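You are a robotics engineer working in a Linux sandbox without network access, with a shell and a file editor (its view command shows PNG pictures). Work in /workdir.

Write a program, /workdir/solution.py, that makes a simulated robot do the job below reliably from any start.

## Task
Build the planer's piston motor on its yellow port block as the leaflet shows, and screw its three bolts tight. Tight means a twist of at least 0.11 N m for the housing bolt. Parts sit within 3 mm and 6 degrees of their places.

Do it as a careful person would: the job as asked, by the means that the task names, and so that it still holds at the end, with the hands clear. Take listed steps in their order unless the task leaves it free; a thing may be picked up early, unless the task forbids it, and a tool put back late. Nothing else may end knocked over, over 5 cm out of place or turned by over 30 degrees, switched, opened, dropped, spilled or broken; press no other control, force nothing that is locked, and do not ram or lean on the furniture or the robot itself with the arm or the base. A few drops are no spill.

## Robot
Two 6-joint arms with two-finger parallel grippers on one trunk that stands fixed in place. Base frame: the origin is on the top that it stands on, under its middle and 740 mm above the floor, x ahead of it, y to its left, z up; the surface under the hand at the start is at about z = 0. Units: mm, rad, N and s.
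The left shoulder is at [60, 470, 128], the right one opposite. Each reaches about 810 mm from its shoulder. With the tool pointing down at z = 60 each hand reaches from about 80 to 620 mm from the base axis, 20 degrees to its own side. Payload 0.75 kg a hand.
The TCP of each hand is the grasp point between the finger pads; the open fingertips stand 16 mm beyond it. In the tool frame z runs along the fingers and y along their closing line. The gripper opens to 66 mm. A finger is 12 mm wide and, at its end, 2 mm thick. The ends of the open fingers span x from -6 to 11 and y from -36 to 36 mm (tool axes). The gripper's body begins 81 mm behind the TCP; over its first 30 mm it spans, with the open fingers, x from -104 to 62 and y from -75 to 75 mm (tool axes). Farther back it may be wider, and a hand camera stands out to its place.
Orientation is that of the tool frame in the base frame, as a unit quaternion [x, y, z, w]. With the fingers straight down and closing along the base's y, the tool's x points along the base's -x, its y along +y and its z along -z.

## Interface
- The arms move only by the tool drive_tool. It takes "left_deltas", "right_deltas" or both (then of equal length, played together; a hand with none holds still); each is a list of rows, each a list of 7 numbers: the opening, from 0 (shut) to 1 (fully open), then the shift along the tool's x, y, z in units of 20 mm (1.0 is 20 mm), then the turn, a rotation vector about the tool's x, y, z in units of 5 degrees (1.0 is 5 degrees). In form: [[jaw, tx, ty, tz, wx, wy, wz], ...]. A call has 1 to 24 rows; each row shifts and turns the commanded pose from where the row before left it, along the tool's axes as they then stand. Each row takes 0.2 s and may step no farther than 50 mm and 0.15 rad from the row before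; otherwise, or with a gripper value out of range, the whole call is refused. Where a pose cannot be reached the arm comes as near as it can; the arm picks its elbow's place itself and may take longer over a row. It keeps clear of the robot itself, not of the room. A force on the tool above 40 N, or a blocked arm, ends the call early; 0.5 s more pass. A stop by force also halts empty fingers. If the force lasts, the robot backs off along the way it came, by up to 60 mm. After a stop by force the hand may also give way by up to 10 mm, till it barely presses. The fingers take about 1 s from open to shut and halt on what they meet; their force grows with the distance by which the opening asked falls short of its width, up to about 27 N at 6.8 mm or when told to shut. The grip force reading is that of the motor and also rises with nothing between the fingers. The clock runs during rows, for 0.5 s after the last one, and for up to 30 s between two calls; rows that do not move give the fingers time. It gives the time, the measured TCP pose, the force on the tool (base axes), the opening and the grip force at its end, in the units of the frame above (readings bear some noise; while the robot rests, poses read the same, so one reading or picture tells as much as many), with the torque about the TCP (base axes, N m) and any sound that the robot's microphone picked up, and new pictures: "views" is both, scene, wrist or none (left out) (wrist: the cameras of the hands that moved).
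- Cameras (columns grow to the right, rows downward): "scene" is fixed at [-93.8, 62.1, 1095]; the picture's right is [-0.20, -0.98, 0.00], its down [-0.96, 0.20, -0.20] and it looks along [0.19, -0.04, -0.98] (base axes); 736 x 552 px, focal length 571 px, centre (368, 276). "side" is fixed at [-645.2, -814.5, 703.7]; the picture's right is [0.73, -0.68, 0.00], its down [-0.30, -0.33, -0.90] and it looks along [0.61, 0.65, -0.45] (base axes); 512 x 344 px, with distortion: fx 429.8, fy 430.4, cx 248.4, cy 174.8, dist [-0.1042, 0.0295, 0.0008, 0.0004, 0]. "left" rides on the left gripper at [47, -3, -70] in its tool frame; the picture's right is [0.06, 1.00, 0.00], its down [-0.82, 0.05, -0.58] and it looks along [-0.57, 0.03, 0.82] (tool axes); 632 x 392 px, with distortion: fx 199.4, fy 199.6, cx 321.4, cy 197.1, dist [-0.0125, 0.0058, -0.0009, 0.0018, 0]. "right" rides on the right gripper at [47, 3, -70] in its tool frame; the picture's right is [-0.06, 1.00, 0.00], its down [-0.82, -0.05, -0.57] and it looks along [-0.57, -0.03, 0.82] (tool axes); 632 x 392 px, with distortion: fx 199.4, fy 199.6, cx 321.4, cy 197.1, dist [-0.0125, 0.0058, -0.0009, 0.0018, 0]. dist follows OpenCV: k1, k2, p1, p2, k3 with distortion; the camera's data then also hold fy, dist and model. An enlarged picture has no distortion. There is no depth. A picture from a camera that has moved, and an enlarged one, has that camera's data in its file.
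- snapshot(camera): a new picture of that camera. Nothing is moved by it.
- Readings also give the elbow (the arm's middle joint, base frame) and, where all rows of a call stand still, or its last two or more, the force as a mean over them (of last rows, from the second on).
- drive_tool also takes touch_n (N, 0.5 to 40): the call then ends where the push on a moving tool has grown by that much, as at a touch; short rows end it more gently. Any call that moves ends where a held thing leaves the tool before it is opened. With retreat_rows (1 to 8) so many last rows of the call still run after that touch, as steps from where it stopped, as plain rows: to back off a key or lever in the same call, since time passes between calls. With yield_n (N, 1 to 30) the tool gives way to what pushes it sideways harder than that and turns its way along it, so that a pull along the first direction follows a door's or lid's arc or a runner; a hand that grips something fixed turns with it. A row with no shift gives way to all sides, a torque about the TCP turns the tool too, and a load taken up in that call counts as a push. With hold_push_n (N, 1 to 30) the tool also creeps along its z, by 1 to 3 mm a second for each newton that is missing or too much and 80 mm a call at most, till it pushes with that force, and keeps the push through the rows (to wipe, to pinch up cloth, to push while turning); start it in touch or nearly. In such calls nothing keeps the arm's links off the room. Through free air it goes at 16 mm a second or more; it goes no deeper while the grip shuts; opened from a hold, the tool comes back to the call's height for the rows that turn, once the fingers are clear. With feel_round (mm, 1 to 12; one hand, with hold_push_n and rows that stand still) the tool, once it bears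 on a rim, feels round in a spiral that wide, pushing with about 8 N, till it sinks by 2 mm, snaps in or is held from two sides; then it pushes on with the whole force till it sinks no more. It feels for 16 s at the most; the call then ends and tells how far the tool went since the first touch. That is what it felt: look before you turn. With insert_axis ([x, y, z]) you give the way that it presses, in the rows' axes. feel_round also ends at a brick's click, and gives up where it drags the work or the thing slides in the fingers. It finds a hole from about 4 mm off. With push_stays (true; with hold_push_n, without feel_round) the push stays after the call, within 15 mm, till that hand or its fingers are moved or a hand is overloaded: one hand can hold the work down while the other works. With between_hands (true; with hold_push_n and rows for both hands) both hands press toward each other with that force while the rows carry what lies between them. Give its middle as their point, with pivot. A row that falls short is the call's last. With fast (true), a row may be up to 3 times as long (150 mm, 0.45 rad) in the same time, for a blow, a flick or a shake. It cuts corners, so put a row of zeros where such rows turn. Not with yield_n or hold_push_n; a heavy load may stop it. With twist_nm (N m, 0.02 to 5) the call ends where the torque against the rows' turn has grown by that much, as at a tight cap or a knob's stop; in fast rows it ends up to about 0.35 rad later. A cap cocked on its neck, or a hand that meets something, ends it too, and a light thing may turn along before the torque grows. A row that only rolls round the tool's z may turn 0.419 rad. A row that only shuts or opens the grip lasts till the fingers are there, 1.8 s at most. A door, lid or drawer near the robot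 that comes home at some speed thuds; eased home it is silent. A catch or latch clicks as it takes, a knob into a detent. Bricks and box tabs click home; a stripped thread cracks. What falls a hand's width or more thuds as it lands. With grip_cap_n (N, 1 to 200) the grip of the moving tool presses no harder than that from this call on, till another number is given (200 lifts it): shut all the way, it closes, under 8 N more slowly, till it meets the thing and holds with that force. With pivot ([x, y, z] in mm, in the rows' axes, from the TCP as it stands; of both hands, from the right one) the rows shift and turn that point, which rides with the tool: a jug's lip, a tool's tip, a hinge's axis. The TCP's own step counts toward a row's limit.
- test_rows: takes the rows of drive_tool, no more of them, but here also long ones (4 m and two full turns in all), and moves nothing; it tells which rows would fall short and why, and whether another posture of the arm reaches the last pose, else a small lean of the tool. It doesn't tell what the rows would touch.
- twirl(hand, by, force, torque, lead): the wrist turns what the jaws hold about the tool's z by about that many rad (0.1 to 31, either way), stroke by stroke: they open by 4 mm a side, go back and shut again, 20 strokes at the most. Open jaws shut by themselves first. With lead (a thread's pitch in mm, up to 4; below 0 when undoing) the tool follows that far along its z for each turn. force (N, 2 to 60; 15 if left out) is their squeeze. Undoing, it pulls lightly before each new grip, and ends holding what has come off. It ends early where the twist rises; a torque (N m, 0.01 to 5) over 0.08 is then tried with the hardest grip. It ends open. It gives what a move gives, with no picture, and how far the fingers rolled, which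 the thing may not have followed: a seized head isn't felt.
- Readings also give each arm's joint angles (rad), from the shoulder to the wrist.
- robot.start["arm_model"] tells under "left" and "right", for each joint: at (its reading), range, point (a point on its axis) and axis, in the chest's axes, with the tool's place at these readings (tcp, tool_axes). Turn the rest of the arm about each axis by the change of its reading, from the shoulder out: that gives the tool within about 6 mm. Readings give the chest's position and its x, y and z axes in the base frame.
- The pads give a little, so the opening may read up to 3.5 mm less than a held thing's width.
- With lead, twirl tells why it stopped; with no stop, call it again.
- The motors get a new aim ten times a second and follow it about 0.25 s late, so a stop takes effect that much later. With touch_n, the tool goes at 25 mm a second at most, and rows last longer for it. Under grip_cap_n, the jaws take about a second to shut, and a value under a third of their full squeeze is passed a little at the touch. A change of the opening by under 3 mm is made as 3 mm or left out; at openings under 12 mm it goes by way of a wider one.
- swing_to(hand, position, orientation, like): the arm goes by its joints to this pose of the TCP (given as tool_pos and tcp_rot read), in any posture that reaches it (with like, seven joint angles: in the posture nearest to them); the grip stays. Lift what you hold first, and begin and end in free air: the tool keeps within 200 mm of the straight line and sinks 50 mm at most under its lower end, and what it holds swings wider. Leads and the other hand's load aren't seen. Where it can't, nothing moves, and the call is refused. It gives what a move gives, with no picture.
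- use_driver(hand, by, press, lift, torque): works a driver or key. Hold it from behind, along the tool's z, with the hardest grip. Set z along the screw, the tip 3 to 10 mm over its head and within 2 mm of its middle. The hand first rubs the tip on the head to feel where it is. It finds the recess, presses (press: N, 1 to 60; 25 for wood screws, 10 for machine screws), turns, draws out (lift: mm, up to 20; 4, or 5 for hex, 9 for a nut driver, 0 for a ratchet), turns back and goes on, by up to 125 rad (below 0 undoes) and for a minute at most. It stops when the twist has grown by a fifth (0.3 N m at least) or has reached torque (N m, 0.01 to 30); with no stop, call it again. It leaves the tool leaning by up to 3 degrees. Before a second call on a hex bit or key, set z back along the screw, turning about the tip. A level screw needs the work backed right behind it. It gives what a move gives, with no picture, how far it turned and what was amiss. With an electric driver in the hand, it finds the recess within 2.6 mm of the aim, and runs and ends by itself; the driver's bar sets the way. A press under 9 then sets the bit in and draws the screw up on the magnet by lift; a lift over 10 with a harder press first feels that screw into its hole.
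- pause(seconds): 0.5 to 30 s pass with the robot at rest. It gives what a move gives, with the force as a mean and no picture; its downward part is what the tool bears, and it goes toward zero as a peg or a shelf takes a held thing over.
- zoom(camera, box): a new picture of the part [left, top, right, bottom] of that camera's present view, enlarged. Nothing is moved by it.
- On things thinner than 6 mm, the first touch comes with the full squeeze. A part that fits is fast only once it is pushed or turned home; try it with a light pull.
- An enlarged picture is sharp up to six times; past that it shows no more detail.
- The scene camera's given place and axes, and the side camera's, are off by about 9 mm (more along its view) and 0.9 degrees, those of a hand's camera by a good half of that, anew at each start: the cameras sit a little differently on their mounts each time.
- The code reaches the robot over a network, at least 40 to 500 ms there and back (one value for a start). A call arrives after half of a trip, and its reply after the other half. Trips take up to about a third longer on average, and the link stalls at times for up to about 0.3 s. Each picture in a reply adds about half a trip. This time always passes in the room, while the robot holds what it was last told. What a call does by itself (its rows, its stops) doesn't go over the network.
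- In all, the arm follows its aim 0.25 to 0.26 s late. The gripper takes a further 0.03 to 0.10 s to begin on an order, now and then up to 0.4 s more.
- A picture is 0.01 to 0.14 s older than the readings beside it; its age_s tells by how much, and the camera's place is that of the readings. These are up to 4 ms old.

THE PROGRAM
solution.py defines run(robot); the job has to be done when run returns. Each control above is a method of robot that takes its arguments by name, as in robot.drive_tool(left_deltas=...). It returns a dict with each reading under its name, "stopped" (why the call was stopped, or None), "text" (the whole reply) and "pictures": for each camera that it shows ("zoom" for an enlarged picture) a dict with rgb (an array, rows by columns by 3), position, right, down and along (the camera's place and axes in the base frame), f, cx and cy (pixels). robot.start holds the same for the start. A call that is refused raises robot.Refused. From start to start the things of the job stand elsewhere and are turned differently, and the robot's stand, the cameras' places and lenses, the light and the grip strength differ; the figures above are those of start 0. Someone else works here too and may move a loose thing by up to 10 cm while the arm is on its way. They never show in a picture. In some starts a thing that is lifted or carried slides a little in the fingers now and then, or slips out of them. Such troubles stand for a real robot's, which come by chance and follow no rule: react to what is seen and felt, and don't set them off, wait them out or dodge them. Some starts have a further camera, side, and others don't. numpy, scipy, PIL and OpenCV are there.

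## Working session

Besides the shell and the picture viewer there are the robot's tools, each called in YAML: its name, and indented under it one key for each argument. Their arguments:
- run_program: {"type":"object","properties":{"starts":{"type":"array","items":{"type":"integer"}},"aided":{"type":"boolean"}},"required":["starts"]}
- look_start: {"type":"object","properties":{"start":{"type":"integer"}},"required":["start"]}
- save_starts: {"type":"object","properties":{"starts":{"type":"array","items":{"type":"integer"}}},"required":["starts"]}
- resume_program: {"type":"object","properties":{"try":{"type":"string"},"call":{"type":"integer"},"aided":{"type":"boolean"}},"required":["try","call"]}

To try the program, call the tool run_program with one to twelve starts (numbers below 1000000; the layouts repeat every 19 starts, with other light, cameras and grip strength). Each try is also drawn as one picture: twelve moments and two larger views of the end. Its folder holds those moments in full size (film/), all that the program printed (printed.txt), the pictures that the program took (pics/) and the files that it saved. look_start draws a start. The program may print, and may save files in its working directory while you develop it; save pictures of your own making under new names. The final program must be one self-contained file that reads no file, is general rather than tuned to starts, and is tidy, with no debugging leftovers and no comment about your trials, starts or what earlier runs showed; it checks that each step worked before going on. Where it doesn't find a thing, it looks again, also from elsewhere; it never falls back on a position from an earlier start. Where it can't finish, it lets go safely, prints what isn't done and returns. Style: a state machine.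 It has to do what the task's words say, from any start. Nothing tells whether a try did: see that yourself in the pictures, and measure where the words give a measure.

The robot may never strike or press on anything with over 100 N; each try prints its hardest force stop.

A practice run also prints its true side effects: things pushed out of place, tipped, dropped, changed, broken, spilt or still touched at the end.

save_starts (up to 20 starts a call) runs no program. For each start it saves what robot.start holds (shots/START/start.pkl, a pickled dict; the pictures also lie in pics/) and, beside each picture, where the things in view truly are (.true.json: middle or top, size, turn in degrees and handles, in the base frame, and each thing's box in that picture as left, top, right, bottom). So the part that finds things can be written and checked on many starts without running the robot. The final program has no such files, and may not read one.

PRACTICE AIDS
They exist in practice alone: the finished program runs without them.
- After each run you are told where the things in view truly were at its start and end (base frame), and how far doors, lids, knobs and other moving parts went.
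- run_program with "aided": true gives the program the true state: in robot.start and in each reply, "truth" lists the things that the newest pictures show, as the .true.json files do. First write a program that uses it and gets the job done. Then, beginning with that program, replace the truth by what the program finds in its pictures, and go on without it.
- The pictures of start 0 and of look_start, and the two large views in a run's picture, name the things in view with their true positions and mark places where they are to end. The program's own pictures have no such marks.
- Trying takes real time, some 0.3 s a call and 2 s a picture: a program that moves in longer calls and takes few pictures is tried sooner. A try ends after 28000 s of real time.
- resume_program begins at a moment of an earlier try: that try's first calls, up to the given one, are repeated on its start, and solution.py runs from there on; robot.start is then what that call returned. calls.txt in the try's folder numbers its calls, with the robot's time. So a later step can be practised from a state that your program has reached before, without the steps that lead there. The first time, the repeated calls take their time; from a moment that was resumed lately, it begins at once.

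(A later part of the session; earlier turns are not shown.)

```bash
cd /workdir; cat src/60_hands.py
```

```text
# ------------------------------------------------------------------------------------- handling

# For each part: the height of the fingertips above its foot, its width there, and the tool's lean.
GRIPS = {VALVE: (-1.0, 59, 0), BARREL: (24.0, 60, 0), GUIDE: (1.0, 28.5, 0), RETAINER: (-2.0, 60, 0),
         PISTON: (41.0, 13.5, 0), SHAFT: (90.0, 16, 0), THRUST: (-1.5, 59, 0),
         HOUSING: (83.0, 31, 9 * DEG), BOLT: (93.2, 13, 12 * DEG)}
# For a rod that has fallen over: where along it the fingers take it, its width there, and the light
# squeeze and the height of the bob under which it swings upright.
SIDE_GRIPS = {PISTON: (47.0, 14, 1, 140), SHAFT: (99.0, 16, 4, 40), BOLT: (89.5, 17, 1, 80)}
# Where else a fallen rod can be taken to get it out of a cramped place, and its widths there, best first.
MAKESHIFTS = {PISTON: [(26, 12), (9, 12), (47, 14)], SHAFT: [(53, 19), (72, 16), (35, 14.5), (95, 16), (8, 10)],
              BOLT: [(62, 8), (42, 8), (89.5, 17), (22, 8)]}
PAD = 1.5
TIPS = UP * TIP
CRUISE = 125.0
HOVER = 240.0
BENCH = (-20, -400, 450, 400)


def patch(xs, ys, z):
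    """Points that cover a level rectangle, at most 9 mm apart."""
    xs, ys = (np.linspace(low, high, int((high - low) / 9) + 2) for low, high in (xs, ys))
    return [(x, y, z) for x in xs for y in ys]


def hand_points(width):
    """Points on the outside of a gripper, its cameras and its wrist, in the tool frame."""
    fingers = [(x, sign * (width / 2 + out), TIP - back) for back in range(0, 80, 5) for sign in (-1, 1)
               for x in np.linspace(-2.5 - 0.35 * back, 8 + 0.25 * back, 4)
               for out in (0.1 * back, min(1.6 + 0.48 * back, 26))]
    body = patch((-28, 28), (-75, 75), -79) + patch((-104, -36), (-24, 24), -79) + patch((36, 62), (-10, 10), -66)
    wrist = [(x, y, z) for x, y in ring(42, 10) for z in (-150, -195, -240)]
    return np.array(fingers + body + wrist)


def split(area, size):
    """An area (x0, y0, x1, y1), cut into pieces no larger than `size`."""
    xs, ys = (np.linspace(area[i], area[i + 2], int((area[i + 2] - area[i]) / size) + 2) for i in (0, 1))
    return [(x0, y0, x1, y1) for x0, x1 in zip(xs, xs[1:]) for y0, y1 in zip(ys, ys[1:])]


@dataclasses.dataclass
class Hold:
    """A way to take a part at a station on its axis. The fingertips reach `past` the axis, and `aside` of it.

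    A `makeshift` hold only serves to lay the part down elsewhere.
    """

    thing: Thing
    station: float
    width: float
    heading: float
    lean: float
    awkwardness: float = 0.0
    past: float = 0.0
    aside: float = 0.0
    makeshift: bool = False

    @property
    def opening(self):
        return min(OPENING, self.width + (6 if self.makeshift else 9 if self.past else 12))

    def tool(self, above=0.0):
        point, bottom = apply(self.thing.pose, UP * self.station), self.thing.shape.bottom(self.thing.pose)
        point[2] = above + (max(point[2], bottom + 0.3) if bottom < RAIL_TOP / 2 else point[2])
        return pointing_down(point, self.heading, self.lean) @ pose((self.aside - PAD, 0, self.past - TIP))


def side_holds(thing, heading, lean, toll):
    """The ways to take a fallen rod with the fingers beside it, or a piston with them at its ends."""
    ways = [Hold(thing, *SIDE_GRIPS[thing.shape][:2], heading, lean, 30 * abs(lean) + toll, 4.5 - 3 * abs(lean))]
    for rank, (station, width) in enumerate(MAKESHIFTS[thing.shape]):
        ways += [Hold(thing, station, width, heading, lean, 30 * abs(lean) + toll + 8 * rank, past, makeshift=True)
                 for past, toll in ((2.5 - 2 * abs(lean), 80), (-0.14 * width, 130))]
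    if thing.shape is PISTON:
        ways += [Hold(thing, PISTON.height / 2, PISTON.height, heading + np.pi / 2, lean, 100 + 8 * abs(aside), 2,
                      aside, makeshift=True) for aside in (-5, -1, 3)]
    return ways


def holds(thing, headings):
    """The ways to take a thing: at one of the headings if it stands, else with the fingers beside its tilt."""
    (station, width, lean), tilt = GRIPS[thing.shape], tilt_of(thing.pose)
    if tilt < 12 * DEG:
        return [Hold(thing, station, width, heading, lean - back * DEG, 5 * back)
                for heading in headings for back in ([0] if thing.shape in RODS else [0, 8, 16, 24])]
    ways, uphill = [], azimuth_of(thing.pose)
    for heading, sign in ((uphill, 1), (uphill + np.pi, -1)):
        for lean in np.arange(-33, 34, 11) * DEG:
            slant = lean + sign * tilt
            if thing.shape in RODS and is_fallen(thing.pose):
                ways += side_holds(thing, heading, lean, 60 * (sign > 0))
            elif abs(slant) < 22 * DEG:
                ways.append(Hold(thing, station, width, heading, lean, 25 * abs(slant) + 20 * (slant < -0.2)))
    return ways


class Hands(Sight):
    """Moves the hands among the things, looks for parts and takes hold of them."""

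    def __init__(self, robot):
        super().__init__(robot)
        self.arm, self.misses, self.suspects = self.arms[0], [], []
        self.block, self.tray, self.stand = self.fixtures = [Thing(shape) for shape in (BLOCK, TRAY, STAND)]

    def frontier(self, height, thing=None):
        """How far ahead the air is free at a height. The leaflet leans back behind the work."""
        feet = [other.middle[0] + min(other.shape.radius, 60) for other in (self.block, thing) if other in self.things]
        return max(feet, default=BENCH[2] - 150) + 25 + 0.55 * height

    def crowding(self, tool, width, thing):
        """How much a hand at a thing lacks of room from all else. The fingertips need least of it."""
        local = hand_points(width)
        points, scale = apply(tool, local), np.interp(TIP - local[:, 2], [8, 50], [4, 1])
        x, y, z = points.T
        rooms = [z + 2, self.frontier(z, thing) - x, np.hypot(x, y) - TRUNK]
        rooms += [np.maximum(gaps, z - top) for gaps, top in self.obstacles(points, thing)]
        rooms = (scale * rooms).min(axis=1)
        return (np.maximum(10 - rooms, 0) ** 2 / 2 + 40 * np.clip(2 - rooms, 0, 4)).sum()

    def headroom(self, arm, tool):
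        """The least height at which a tool pose, with the arm's load, is well above everything."""
        points = hand_points(arm.width)
        if arm.load:
            skin = arm.load.shape.skin
            points = np.r_[points, apply(arm.grip, np.r_[skin, skin[::3] * [0.3, 0.3, 1]])]
        points = apply(tool, points)
        lifts = [top + 15 - points[gaps < 22, 2].min() for gaps, top in self.obstacles(points, arm.load)
                 if gaps.min() < 22]
        return tool[2, 3] + max(0, CRUISE - points[:, 2].min(), *lifts)

    def travel(self, arm, target):
        """Carries the tool over everything on its way, and down to the target."""
        if arm.adrift or not arm.load:
            arm.settle()
        poses = [arm.tool(joints) for joints in [arm.joints] + arm.line(arm.joints, arm.joints_for(target), 25)]
        needs = np.array([self.headroom(arm, T) for T in poses])
        heights = np.minimum(np.maximum.accumulate(needs), np.maximum.accumulate(needs[::-1])[::-1])
        arm.move(*[raised(T, height - T[2, 3]) for T, height in zip(poses, heights)], target)

    def hover(self, arm, point, height, turn=0.0, back=0.0):
        """Faces a point from a height and from `back` short of it, as nearly as the hand comfortably can."""
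        heading, shoulder = arm.bearing(point) + turn, arm.chain.points[0, :2]
        place = point[:2] - ring(back, 1, heading)[0]
        place[0] = np.clip(place[0], 40, self.frontier(height) - 75)
        place *= max(1, 150 / np.linalg.norm(place))
        place = shoulder + ring(np.clip(distance_across(place, shoulder), 160, 495), 1, arm.bearing(place))[0]
        height = self.headroom(arm, pointing_down((*place, height), heading))
        self.travel(arm, pointing_down((*place, height), heading))

    def park(self, arm):
        self.hover(arm, arm.chain.points[0] + [290, 0, 0], HOVER)

    def call_arm(self, point):
        """Makes the arm on that point's side the working one, with the other out of its way."""
        arm = min(self.arms, key=lambda arm: distance_across(arm.chain.points[0], point) - 40 * (arm is self.arm))
        if arm is not self.arm:
            self.park(self.arm)
            self.arm = arm
        return arm

    def overlook(self, point, height, turn, back):
        """Brings an open hand over a point, and corrects its arm's offsets on the fixtures in view."""
        arm = self.call_arm(point)
        arm.jaw = 1.0
        self.hover(arm, point, height, turn, back)
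        view = self.picture(arm)
        for fixture in self.fixtures:
            if fixture in self.things and distance_across(fixture.middle, arm.tool()[:3, 3]) < 330:
                self.observe(arm, view, fixture)
        return arm

    def confirm(self, thing, guess, least=0.33):
        """Looks at a guess from up to three sides. Tells whether two of them show the thing."""
        votes = []
        self.suppose(thing, guess)
        for turn in (0.3, -0.9, 1.4):
            height = np.clip(thing.middle[2] + 90 + thing.shape.radius, CRUISE + 20, HOVER)
            arm = self.overlook(thing.middle, height, turn, 30)
            view = self.picture(arm, thing.corners(25))
            fit = self.match(arm, self.blotted(arm, view, thing) if is_fallen(guess) else view, thing)
            votes.append(self.credit(view, thing, fit) > least)
            if votes[-1]:
                self.estimate.update(arm, thing, fit)
            if votes.count(votes[-1]) == 2:
                break
        self.forget(thing)
        return votes[-1]

    def rests_near(self, thing, guess):
        """Whether a thing is seen near a guess, where nothing else is. If so, it is known from now on."""
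        shape = thing.shape
        if self.confirm(thing, guess) and shape.bottom(thing.pose) > -9 and not self.occupied(thing.pose, shape):
            self.things.append(thing)
            self.suspects = []
        return thing in self.things

    def comb(self, thing, area, floors, turn):
        """The likeliest poses of a thing, standing or fallen, in an area."""
        shape, ranked = thing.shape, []
        arm = self.overlook(np.reshape(area, (2, 2)).mean(axis=0), 235, turn, 35)
        view = self.blotted(arm, self.tile(arm, area, shape.radius)[0])
        camera = arm.as_camera()[0]
        for score, found in plan_search(view, camera, shape, floors, DEG * np.array(TILTS.get(shape, [0])), area, 5):
            for T in self.rests(shape, found, camera[:3, 3]) if shape in RODS else [found]:
                ends = [T, T @ pose(2 * shape.middle, DOWN)] if is_fallen(T) else [T]
                merit, T = max((self.trial(arm, view, thing, end) for end in ends), key=lambda trial: trial[0])
                if merit:
                    ranked.append((merit + score / 12, T))
        return [T for _, T in sorted(ranked, key=lambda entry: -entry[0])[:3]]

    def seek(self, thing, floors, guesses=()):
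        """Looks for a thing with the hands' cameras: at the guesses, round the first, then all over the bench."""
        searches = [(area, turn) for turn in (0, 1.3) for area in split(BENCH, 165)]
        if any(self.rests_near(thing, guess) for guess in guesses):
            return
        if guesses:
            near = apply(guesses[0], thing.shape.middle)[:2]
            searches.sort(key=lambda search: distance_across(np.reshape(search[0], (2, 2)).mean(axis=0), near)
                          + 150 * search[1])
            searches[:0] = [((*(near - 100), *(near + 100)), turn) for turn in (0, -1.3)]
        for area, turn in searches:
            for T in self.comb(thing, area, floors, turn):
                self.suspects.append(apply(T, thing.shape.middle))
                visits = (np.linalg.norm(self.suspects - self.suspects[-1], axis=1) < 11).sum()
                if visits <= 2 and self.rests_near(thing, T):
                    return
        raise Lost("the %s is nowhere to be seen" % thing.shape.name)

    def pinch(self, arm, target, width, turn_slack=0.02):
        """Shuts the fingers at a pose. Where they meet the thing too low or too high, tries again."""
        opening = arm.jaw * OPENING
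        for _ in range(3):
            arm.steer(target, TIPS, [0.8, 0.8, 1.1, 0.012, 0.012, turn_slack])
            arm.set_jaw(0)
            excess = arm.width - width + 1
            if abs(excess) < 2.4:
                return
            arm.set_jaw(opening)
            if excess < -6:
                break
            target = raised(target, 1.5 * np.sign(excess))
        raise Trouble("the fingers missed")

    def best_hold(self, arm, thing, headings):
        """The way to take a thing that leaves the hand most room and has not failed yet, and how awkward it is."""
        def cost(hold):
            tool, alike = hold.tool(), [5, 5, 3, 0.1, 0.1, 0.1]
            repeats = sum((np.abs(twist_between(miss, tool)) < alike).all() for miss in self.misses)
            return hold.awkwardness + self.crowding(tool, hold.opening, thing) + arm.strain(tool) + 70 * repeats
        ways = sorted(((hold, cost(hold)) for hold in holds(thing, headings)), key=lambda way: way[1])
        ways = [way for way in ways if way[1] < 700]
        if not ways:
            raise Trouble("the %s cannot be taken as it lies" % thing.shape.name)
        return next((way for way in ways[:30] if arm.clears_body(way[0].tool())), ways[0])

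    def grasp(self, arm, thing, headings):
        """Takes hold of a thing, looking at it three times on the way down. Gives the hold."""
        hold, cost = self.best_hold(arm, thing, headings)
        self.misses.append(hold.tool())
        stage = 13 if cost > 40 or is_fallen(thing.pose) else 100
        tips = apply(hold.tool(), TIPS)[2]
        depth = apply(thing.pose, thing.shape.skin)[:, 2].max() - tips
        arm.jaw = hold.opening / OPENING
        self.travel(arm, hold.tool(max(depth + 45, CRUISE - tips)))
        self.spot(arm, thing, 35, [thing.rack] if thing.rack else [])
        arm.lower(hold.tool(depth + 9), 15, stage)
        self.spot(arm, thing, 12)
        arm.steer(hold.tool(depth + 4), TIPS, [1, 1, 2.5, 0.015, 0.015, 0.02])
        arm.lower(hold.tool(1), 8, stage)
        self.spot(arm, thing, 10)
        self.pinch(arm, hold.tool(), hold.width)
        grip = inv(arm.tool()) @ thing.pose
        grip[:3, :3] = rot(np.cross(grip[:3, 2], grip[:3, 2] * [1, 0, 1])) @ grip[:3, :3]
        grip[1, 3] -= apply(grip, UP * hold.station)[1]
        arm.grip, arm.load, arm.held_width, thing.holder = grip, thing, arm.width, arm
        self.misses.pop()
        return hold

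    def dangle(self, arm):
        """Lifts a fallen rod by its top with a light grip, so that it swings down between the fingers."""
        station, _, squeeze, _ = SIDE_GRIPS[arm.load.shape]
        pivot, tool = apply(arm.grip, UP * station), arm.tool()
        lifted = pointing_down(apply(tool, pivot) + UP * (station + 15), yaw_of(tool @ pose(rotation=DOWN)))
        with arm.light_grip(squeeze):
            arm.move(lifted @ pose(-pivot), pace=5, free=False)
        self.check_swing(arm, pivot)

    def straighten(self, arm, lean):
        """Lets a held rod swing further. The hand leans to hold it more nearly level, and bobs to help its weight."""
        station, _, squeeze, height = SIDE_GRIPS[arm.load.shape]
        pivot, bearing, slant = apply(arm.grip, UP * station), arm.bearing(self.block.middle), slant_of(arm.grip)
        wrist = (*arm.chain.points[0, :2] + ring(290, 1, bearing)[0], 420)
        lean = np.sign(slant) * min(lean, abs(slant), np.pi / 2 - abs(slant))
        self.travel(arm, pointing_down(wrist, bearing + np.pi / 2, lean) @ pose(220 * UP))
        with arm.light_grip(squeeze):
            arm.bob(height)
        self.check_swing(arm, pivot)

    def lay_down(self, arm, clearings):
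        """Lays the held rod on the handiest of some level places, where it misses the tray's rows of holes."""
        rod = arm.load
        T = upright(yaw=-azimuth_of(rod.pose)) @ pose(-rod.middle) @ rod.pose
        tools = [clearing @ upright(yaw=yaw) @ pose((0, 23, -rod.shape.bottom(T))) @ T @ inv(arm.grip)
                 for clearing in clearings for yaw in np.arange(4) * np.pi / 2]
        tool = min(tools, key=lambda tool: self.crowding(tool, arm.width + 10, rod) + arm.strain(tool)
                   + 0.1 * distance_across(tool[:3, 3], arm.chain.points[0]))
        self.travel(arm, raised(tool, 20))
        self.look(arm, [self.tray], [self.tray])
        arm.move(tool, pace=4, free=False)
        self.let_go(arm, tool @ arm.grip)

    def let_go(self, arm, T):
        """Opens the fingers, expects the load to come to rest at T, and draws the hand off."""
        thing = arm.load
        arm.relax()
        arm.set_jaw(arm.width + 10)
        arm.load = None
        self.expect(thing, T, 0.8, 2.5, 0.015, 0.4 if thing.shape is BOLT else 0.04)
        depth = apply(T, thing.shape.skin)[:, 2].max() - apply(arm.tool(), TIPS)[2]
        arm.move(raised(arm.tool(), max(depth, 5) + 30), pace=8, free=False)
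```

```bash
cd /workdir; cat src/50_sight.py src/70_fitting.py
```

```text
# ---------------------------------------------------------------------------------------- sight

SEEN = 0.25
LOW = 38.0
TRUNK = 30.0


class Sight:
    """Takes pictures and keeps the estimate of where the things and the hands are."""

    def __init__(self, robot):
        self.robot, self.estimate, self.things = robot, Estimate(), []
        self.scene = SceneCamera(robot, self.estimate)
        self.arms = [Arm(robot, side, self.estimate) for side in ("left", "right")]

    def picture(self, eye, points=None, most=3.5):
        """A new view, enlarged as far as still shows all the points."""
        size = np.array(eye.lens.mask.shape[::-1], float)
        half, middle = size / 2, size / 2
        if points is not None:
            pixels = np.clip(eye.lens.project(apply(inv(eye.as_camera()[0]), points)), 0, size)
            half = half * max((np.ptp(pixels, axis=0) / size).max(), 1 / most)
            middle = np.clip((pixels.min(axis=0) + pixels.max(axis=0)) / 2, half, size - half)
        box = np.round(np.r_[middle - half, middle + half]).astype(int).tolist()
        view = View(self.robot.zoom(camera=eye.name, box=box)["pictures"]["zoom"])
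        if eye is not self.scene:
            Fingers(eye.width).mask(view, eye.mount)
        return view

    def calibrate(self, arm):
        """Finds where the hand's camera sits, from the edges of the fingers. Tells whether it did."""
        view, fingers, nominal = self.picture(arm), Fingers(arm.width), inv(arm.mount)
        view.mask[:] = 0
        lever = carried(nominal[:3, 3])
        doubt = lever @ np.diag(np.square([4, 4, 5, 0.007, 0.007, 0.007])) @ lever.T
        fits = []
        for depth in np.arange(-12, 13, 3):
            T = pose((0, 0, depth)) @ nominal
            T[:3, 3] = shift_search(view, *visible_edges(view, fingers, T), 30) @ T[:3, 3]
            fits.append(fit_edges(view, fingers, T, nominal, doubt, (), 3))
        fit = max(fits, key=lambda fit: fit.support)
        if fit.support > 0.55:
            arm.mount = inv(fit.T)
        return fit.support > 0.55

    def expect(self, thing, T, shift, rise=0.3, lean=0.002, turn=0.03):
        """Notes that a thing rests near T, within about so many mm and rad."""
        thing.place, thing.holder = T, None
        lever = carried(T[:3, :3] @ -thing.shape.middle * np.sin(tilt_of(T)))
        doubt = np.diag(np.square([shift, shift, rise, 0, 0, 0.1 * is_fallen(T)]))
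        doubt += spread(T, [0, 0, 0, lean, lean, turn])
        self.estimate.reset(thing, lever @ doubt @ lever.T)
        if thing not in self.things:
            self.things.append(thing)

    def forget(self, *things):
        self.things = [thing for thing in self.things if thing not in things]

    def screens(self, eye, thing, but=()):
        """What may hide part of a thing from a camera, as `visible_edges` takes it."""
        back = inv(eye.as_camera()[0])

        def cone(thing):
            middle, size = apply(back, thing.middle), np.hypot(thing.shape.radius, thing.shape.height / 2)
            return middle / np.linalg.norm(middle), np.arcsin(min(1, size / np.linalg.norm(middle)))

        def overlaps(a, b):
            return np.arccos(np.clip(a[0] @ b[0], -1, 1)) < a[1] + b[1]
        frame = pose(rotation=back[:3, :3]) @ pose(-thing.pose[:3, 3])
        return [(other.shape, frame @ other.pose) for other in self.things
                if other not in (thing, *but) and overlaps(cone(other), cone(thing))]

    def match(self, eye, view, thing):
        T, doubt, _ = self.estimate.sighting(eye, thing)
        fit = locate(view, thing.shape, T, doubt, self.screens(eye, thing))
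        if thing.shape in RODS and is_fallen(thing.pose):
            fit.merit += min(tint_merit(view, thing.shape, fit.T), 1.5 * fit.support)
        return fit

    def credit(self, view, thing, fit):
        """The merit of a fit as proof that the thing is there: less where little of it shows, none for another kind."""
        enough = 400 if thing.shape is BOLT and is_fallen(thing.pose) else 120
        merit = fit.merit * min(1, fit.count / enough)
        return merit if fit.merit > SEEN and self.is_kind(view, thing.shape, fit.T) else 0

    def follow_turn(self, eye, view, retainer):
        """Finds how far the retainer has turned. The pistons in it turn along and so, by them, does the barrel.

        A turn by about one hole is taken for a mix-up of the holes.
        """
        riders = [thing for thing in self.things if thing.shape in (BARREL, PISTON) and not thing.holder
                  and distance_across(thing.middle, retainer.middle) < 30]
        heads = [apply(inv(retainer.pose), thing.middle)[:2] for thing in riders if thing.shape is PISTON]
        T, doubt, _ = self.estimate.sighting(eye, retainer)
        fit = locate(view, rotor(heads), T, doubt + spread(T, np.eye(6)[5] / 4), self.screens(eye, retainer, riders))
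        turn = yaw_of(inv(T) @ fit.T)
        if abs(wrap(turn, RETAINER.period)) < 12 * DEG:
            turn = wrap(turn, RETAINER.period)
        if fit.merit > SEEN and abs(turn) > 2 * DEG:
            motion = retainer.pose @ upright(yaw=turn) @ inv(retainer.pose)
            for thing in [retainer] + (riders if heads else []):
                thing.place = motion @ thing.place
                self.estimate.loosen(thing, np.diag([0, 0, 0, 0, 0, 0.03 ** 2]))

    def observe(self, eye, view, thing):
        """Fits a thing in a view, and takes the fit into the estimate if it is good. Gives its merit."""
        if thing.shape is RETAINER:
            self.follow_turn(eye, view, thing)
        fit = self.match(eye, view, thing)
        if fit.merit > SEEN:
            self.estimate.update(eye, thing, fit)
        return fit.merit

    def look(self, arm, things, focus=(), margin=10.0):
        """One picture from a hand: checks its load and places the things. Gives the merits of their fits."""
        focus = list(focus) + ([arm.load] if arm.load else [])
        view = self.picture(arm, np.vstack([thing.corners(margin) for thing in focus]))
        if arm.load:
            self.check_grip(arm, view)
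        return [self.observe(arm, view, thing) for thing in things]

    def spot(self, arm, thing, margin, marks=(), least=SEEN):
        """Places a thing that has to be in view, with the help of the marks round it."""
        if self.look(arm, [*marks, thing], [thing], margin)[-1] <= least:
            raise Trouble("the %s is not where it should be" % thing.shape.name)

    def check_swing(self, arm, pivot):
        """Finds how far a rod has swung in the fingers about a point in the tool frame."""
        shape, fits = arm.load.shape, []
        view = self.picture(arm, apply(arm.tool(), [(x, y, 15 + z) for x, z in ring(shape.height, 12) for y in (-20, 20)
                                                    if z > -1]))
        before = slant_of(arm.grip)
        for slant in np.sign(before) * np.arange(abs(before) + 8 * DEG, -50 * DEG, -8 * DEG):
            grip = pose(pivot, rot([0, before - slant, 0])) @ pose(-pivot) @ arm.grip
            axes = np.kron(np.eye(2), arm.mount[:3, :3].T) @ carried(grip[:3, 3] - pivot)
            doubt = axes @ np.diag(np.square([1.5, 0.5, 1.5, 0.008, 0.06, 0.06])) @ axes.T
            fits.append(locate(view, shape, inv(arm.mount) @ grip, doubt))
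        arm.grip = arm.mount @ max(fits, key=lambda fit: (fit.merit - 0.2) * fit.count).T

    def check_grip(self, arm, view):
        """Measures how the load sits in the fingers, where it may have slid."""
        T = inv(arm.mount) @ arm.grip
        axes = np.kron(np.eye(2), arm.mount[:3, :3].T) @ carried(arm.grip[:3, 3] - [0, 0, TIP - 4])
        screens = self.screens(arm, arm.load)
        fit, slid = (locate(view, arm.load.shape, T, axes @ np.diag(np.square(sigmas)) @ axes.T, screens)
                     for sigmas in ([1, 0.5, 1.5, 0.008, 0.02, 0.03], [3, 0.5, 4, 0.008, 0.08, 0.06]))
        if slid.support > fit.support + 0.06:
            fit = slid
        if fit.support < 0.15 or not arm.holds():
            raise Trouble("the %s is not seen in the fingers" % arm.load.shape.name)
        arm.grip = arm.mount @ fit.T

    def tile(self, eye, area, margin):
        """A view of an area (x0, y0, x1, y1), together with that area."""
        x0, y0, x1, y1 = np.add(area, [-margin, -margin, margin, margin])
        return self.picture(eye, [(x, y, z) for x in (x0, x1) for y in (y0, y1) for z in (0, 50)], 6), area

    def find_in_scene(self, tiles, shape, floor):
        """Searches the scene camera's views, each in its own area, for an upright shape. Gives (fit, first guess)."""
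        camera, found = self.scene.pose, [(Fit(None), None)]
        places = [(score, T, view) for view, area in tiles
                  for score, T in plan_search(view, camera, shape, [floor], [0], area, 8)
                  if not self.occupied(T, shape)]
        for _, T, view in sorted(places, key=lambda place: -place[0])[:4]:
            seen = inv(camera) @ T
            ray, doubt = seen[:3, 3] / np.linalg.norm(seen[:3, 3]), spread(seen, [2, 2, 2, 0.015, 0.015, 0.03])
            doubt[:3, :3] += 10 ** 2 * np.outer(ray, ray)
            fit = locate(view, shape, seen, doubt)
            if fit.support > 0.3 and self.is_kind(view, shape, fit.T):
                found.append((fit, T))
        return max(found, key=lambda entry: entry[0].support)

    def blotted(self, arm, view, but=None):
        """The view with all masked that the known things account for: their edges, and their tall solids whole."""
        back, rest = inv(arm.as_camera()[0]), copy.copy(view)
        rest.mask = view.mask.copy()
        for thing in set(self.things) - {but}:
            T = back @ thing.pose
            points = visible_edges(view, thing.shape, T)[0]
            for pixel, depth in zip(view.project(points).astype(int).tolist(), points[:, 2]):
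                cv2.circle(rest.mask, pixel, int(1.5 + 1.2 * view.f / depth), 1, -1)
            for solid in thing.shape.solids:
                skin = apply(T, solid.skin())
                if thing.pose[2, 3] + solid.top > LOW and skin[:, 2].min() > 30:
                    cv2.fillConvexPoly(rest.mask, cv2.convexHull(view.project(skin).astype(np.int32)), 1)
        return rest

    def rests(self, shape, T, eye):
        """The poses, along the line of sight to T, at which a shape rests on the bench or on a low thing."""
        ray, found = eye - apply(T, shape.middle), {}
        for floor in sorted({top for _, top in self.obstacles(T[None, :3, 3]) if top < LOW} | {0}, reverse=True):
            T = pose(ray / ray[2] * (floor - shape.bottom(T))) @ T
            tops = [top for gaps, top in self.obstacles(apply(T, [shape.middle])) if gaps[0] < 0]
            if floor in tops + [0] and floor < min(found, default=np.inf) - 6:
                found[floor] = T
        return list(found.values())

    def suppose(self, thing, T):
        """Expects a thing near a rough guess. A fallen rod lies flat where the ground under it is even."""
        shape, under = thing.shape, self.obstacles(apply(T, thing.shape.skin), thing)
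        ground = np.max([np.where(gaps < 0, top, 0) for gaps, top in under] + [np.zeros(len(shape.skin))], axis=0)
        if is_fallen(T) and np.ptp(ground) < 2:
            attitude = rot(UP * azimuth_of(T)) @ rot([0, TILTS[shape][-1] * DEG, 0])
            T = pose(apply(T, shape.middle), attitude) @ pose(-shape.middle)
            self.expect(thing, raised(T, ground[0] - shape.bottom(T)), 3.5, 0.6, 0.02, 0.5)
        else:
            self.expect(thing, T, 3.5, 2 if is_fallen(T) else 4, 0.1, 0.5)

    def trial(self, arm, view, thing, guess):
        """Fits a thing near a guess. Gives (merit, pose), with no merit where the thing cannot be."""
        self.suppose(thing, guess)
        fit = self.match(arm, view, thing)
        self.forget(thing)
        T = arm.as_camera()[0] @ fit.T
        stands_free = not is_fallen(T) and all(gaps[0] > 0 for gaps, _ in self.obstacles(T[None, :3, 3]))
        topples = thing.shape is BOLT and stands_free
        impossible = topples or thing.shape.bottom(T) < -8 or self.occupied(T, thing.shape)
        return 0 if impossible else self.credit(view, thing, fit), T

    def occupied(self, T, shape):
        """Whether a known thing, or the robot's trunk, is where this one would be."""
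        middle, size = apply(T, [shape.middle]), 4 if shape is BOLT else min(shape.radius, 30)
        trunk = [np.hypot(*middle[0, :2]) - TRUNK], np.inf
        return any(gaps[0] < 0.3 * size and middle[0, 2] - min(size, shape.height / 2) + 3.5 < top
                   for gaps, top in [trunk, *self.obstacles(middle)])

    def obstacles(self, points, but=None):
        return [entry for thing in self.things if thing is not but for entry in thing.clearances(points)]

    def is_kind(self, view, shape, T):
        """Whether the view shows that shape at T, and not another part with the same round outline."""
        if shape not in DISCS:
            return True
        supports = {}
        for rival, face in DISCS.items():
            place = T @ upright(z=DISCS[shape] - face)
            supports[rival] = locate(view, rival, place, spread(place, [0.7, 0.7, 3, 0.01, 0.01, 2])).support
        return shape is next(rival for rival in DISCS if supports[rival] > 0.85 * max(supports.values()))


# -------------------------------------------------------------------------------------- fitting

SHIFTS = np.c_[np.r_[np.zeros((3, 2)), ring(0.9, 5), ring(1.6, 6)], np.zeros(14)]
TURNS = np.c_[np.zeros((12, 2)), DEG * np.array([0, 10, -10, 20, 5, -5, 15, -15, 0, 10, -10, 20])]
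TIGHT = 0.16
PITCH = 1.25


class Level:
    """A point on a thing that the foot of a part has to pass, or to end at.

    The foot is led past it by `depth`. `tries` lists the shifts and turns with which to try again
    where the part is held up there.
    """

    def __init__(self, thing, z, at=AXIS, tries=SHIFTS, depth=6.5):
        self.thing, self.point, self.tries, self.depth = thing, np.array([*at, z], float), tries, depth

    def position(self):
        return apply(self.thing.pose, self.point)


class Step:
    """A part, the narrow places on its way, its seat, and the things to steer by.

    The part ends turned like the thing that bears its seat. It is led until its foot is `end` above
    the seat, but the fingertips stay `tips` above it. `proof` is the merit of a fit that shows the
    part there; an empty seat has like edges.
    """

    def __init__(self, part, gates, seat, marks, tips=-50.0, end=-3.0):
        self.part, self.gates, self.seat, self.marks = part, gates, seat, marks
        self.tips, self.end = tips, end
        self.proof = 0.55 if part.shape in (PISTON, THRUST) else 0.4
        self.hold, self.origin, self.pickup, self.troubles = None, None, None, 0

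    def place(self):
        return upright(*self.seat.position(), yaw_of(self.seat.thing.pose))

    def swap_places(self, other):
        self.gates, self.seat, other.gates, other.seat = other.gates, other.seat, self.gates, self.seat


class Fitter(Hands):
    """Leads held parts through narrow places to their seats, and drives the bolts."""

    def watch(self, step):
        """Looks at the held part and at the things to steer by, which may have been nudged."""
        for mark in step.marks[1:]:
            turn = {ROTOR: 0.17, HOUSING: 0.04}.get(mark.shape, 0.005)
            self.estimate.loosen(mark, np.diag(np.square([0.1, 0.1, 0.03, 0.001, 0.001, turn])))
        if max(self.look(self.arm, step.marks, step.marks[1:])) <= SEEN:
            raise Trouble("the place for the %s is not seen" % step.part.shape.name)

    def over(self, step, level, height, shift=(0, 0, 0)):
        """The tool's pose that holds the part upright, with its foot `height` above a level."""
        foot = level.position() + [*shift[:2], height]
        return upright(*foot, yaw_of(step.place()) + shift[2]) @ inv(self.arm.grip)

    def height(self, step, level):
        return step.part.pose[2, 3] - level.position()[2]

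    def depth(self, step):
        """How far the part's foot is below its first gate. It is far below 0 where the part is elsewhere."""
        near = distance_across(step.part.pose[:3, 3], step.seat.position()) < 30
        return -self.height(step, step.gates[0]) if near else -np.inf

    def lowest(self, step, level):
        """How low the foot may be led, as a height above a level: a little past the seat, if the fingers allow."""
        fingers = hand_points(self.arm.width)
        tips = apply(inv(self.arm.grip), fingers[fingers[:, 2] > 0])[:, 2].min()
        return step.seat.position()[2] - level.position()[2] + max(step.end, step.tips + 0.5 - tips)

    def best_turn(self, step):
        """Of the turns at which the held part looks the same, the one that suits the hand best, as (cost, turn)."""
        arm, seat = self.arm, raised(step.place(), self.lowest(step, step.seat))
        start = pose(step.gates[0].position() + 30 * UP, seat[:3, :3])

        def cost(turn):
            hand = inv(arm.grip @ upright(yaw=turn))
            strain = arm.strain(seat @ hand) + arm.strain(start @ hand)
            return self.crowding(seat @ hand, arm.width + 9, arm.load) + strain
        return min((cost(turn), turn) for turn in np.arange(0, 6.28, arm.load.shape.period or 10 * DEG))

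    def sink(self, step, level, height, shift):
        """Lowers the part in short stages, so that it never presses hard where it is held up."""
        start = self.height(step, level)
        for stage in np.linspace(start, height, int(abs(start - height) / 14) + 2)[1:]:
            self.arm.move(self.over(step, level, stage, shift), pace=5, free=False)
            if self.height(step, level) > stage + 6:
                raise Trouble("the %s is held up" % step.part.shape.name)

    def enter(self, step, gate, turn):
        """Lowers the part through a gate; where it is held up, lifts it and aims anew. Gives the turn that did it."""
        arm = self.arm
        slack = [0.6, 0.6, 1.5, 0.012, 0.012, 0.012 if step.part.shape.period else 0.03]
        for shift in gate.tries + turn:
            arm.steer(self.over(step, gate, 2.5, shift), arm.grip[:3, 3], slack)
            self.watch(step)
            arm.steer(self.over(step, gate, 2.5, shift), arm.grip[:3, 3], slack)
            arm.move(self.over(step, gate, max(-gate.depth, self.lowest(step, gate)), shift), pace=3, free=False)
            if self.height(step, gate) < 3.7 - gate.depth or self.height(step, step.seat) < 2:
                return shift * UP
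            arm.move(raised(arm.tool(), 4), free=False)
        raise Trouble("the %s does not go in" % step.part.shape.name)

    def insert(self, step):
        """Carries the part through its gates and down to its seat, or to where it is let slide onto it."""
        turn = np.zeros(3)
        self.travel(self.arm, self.over(step, step.gates[0], 20))
        self.watch(step)
        self.arm.move(self.over(step, step.gates[0], 4), pace=8)
        for gate in step.gates:
            if self.height(step, gate) > 6:
                self.sink(step, gate, 3, turn)
            turn = self.enter(step, gate, turn)
        if step.part.shape is BOLT:
            self.sink(step, step.gates[0], -65, turn)
            self.square_up(step, step.gates[0].thing)
        end = self.lowest(step, step.seat)
        self.sink(step, step.seat, end, turn)
        if end < 3:
            self.watch(step)
            if self.height(step, step.seat) > max(end, 0) + 2.8 or tilt_of(step.part.pose) > 6 * DEG:
                raise Trouble("the %s does not reach its seat" % step.part.shape.name)

    def square_up(self, step, thing):
        """Turns a thing on the block back into line, by the held part that is stuck in it."""
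        for _ in range(9):
            error = wrap(yaw_of(thing.pose) - yaw_of(self.block.pose), thing.shape.period)
            if abs(error) < 2 * DEG:
                return
            turn = self.block.pose @ upright(yaw=np.clip(-error, -0.2, 0.2)) @ inv(self.block.pose)
            self.arm.move(turn @ self.arm.tool(), pace=4, free=False)
            thing.place = turn @ thing.place
            self.watch(step)

    def caught(self, step):
        """Whether a part that was lost over the motor is in its seat or on a gate. If so, it is known again."""
        part, gate = step.part, step.gates[0]
        if gate.thing.shape is HOUSING:
            self.estimate.loosen(gate.thing, np.diag([0, 0, 0, 0, 0, 0.5 ** 2]))
            self.spot(self.overlook(self.block.middle, HOVER, 0, 30), gate.thing, 10, [self.block])
            gate.thing.place = aligned(gate.thing.pose, self.block.pose, HOUSING.period)
        for level in [step.seat] + step.gates[::-1]:
            guess = upright(*gate.position()[:2], level.position()[2], yaw_of(step.place()))
            if self.confirm(part, guess, step.proof) and distance_across(part.middle, gate.position()) < 10:
                self.things.append(part)
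                return True
        return False

    def is_seated(self, step):
        shape, top = step.part.shape, pose(UP * step.part.shape.height)
        error = twist_between(step.place() @ top, step.part.pose @ top)
        turn = wrap(error[5], shape.period) if shape.period and shape not in RODS else 0
        return max(np.hypot(*error[:2]), abs(error[2])) < 2.8 and max(tilt_of(step.part.pose), abs(turn)) < 5 * DEG

    def on_head(self, bolt, above):
        """The tool's pose over a bolt's head, square to its flats, with the wrist rolled far back."""
        heading = self.arm.bearing(bolt.middle) + 2.2
        heading += wrap(yaw_of(bolt.pose) + 30 * DEG - heading, BOLT.period)
        return pointing_down(apply(bolt.pose, UP * GRIPS[BOLT][0]) + UP * (TIP + above), heading)

    def stroke(self, step):
        """Turns a bolt as far as the wrist goes. Tells whether it stopped and then bore the full twist."""
        arm, bolt = self.arm, step.part
        arm.move(self.on_head(bolt, 11), pace=5)
        self.spot(arm, bolt, 10, step.marks)
        arm.steer(self.on_head(bolt, 10), TIPS, [1, 1, 2, 0.012, 0.012, 0.06])
        arm.move(self.on_head(bolt, 0.5), pace=5)
        self.pinch(arm, self.on_head(bolt, 0), GRIPS[BOLT][1], 0.06)
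        arm.push(-4 * UP)
        start, twists = arm.joints @ arm.chain.rolling, []
        stopped = arm.roll(2.6 - start, 0.25, twist_nm=TIGHT)
        turned = arm.joints @ arm.chain.rolling - start
        if stopped:
            twists = [arm.twist for _ in range(3) if not arm.roll(0.07, 0.1)]
        bolt.place = bolt.place @ upright(z=-PITCH * turned / (2 * np.pi), yaw=-turned)
        self.estimate.loosen(bolt, np.diag(np.square([0.2, 0.2, 0.7, 0, 0, 0.1])))
        arm.relax()
        arm.set_jaw(23)
        arm.move(raised(arm.tool(), 12), pace=6, free=False)
        arm.settle()
        return len(twists) == 3 and np.median(twists) > TIGHT

    def screw(self, step, strokes):
        """Gives a bolt up to so many strokes. Tells whether it got tight."""
        self.arm.jaw = 23 / OPENING
        self.travel(self.arm, self.on_head(step.part, 18))
        return any(self.stroke(step) for _ in range(strokes))
```

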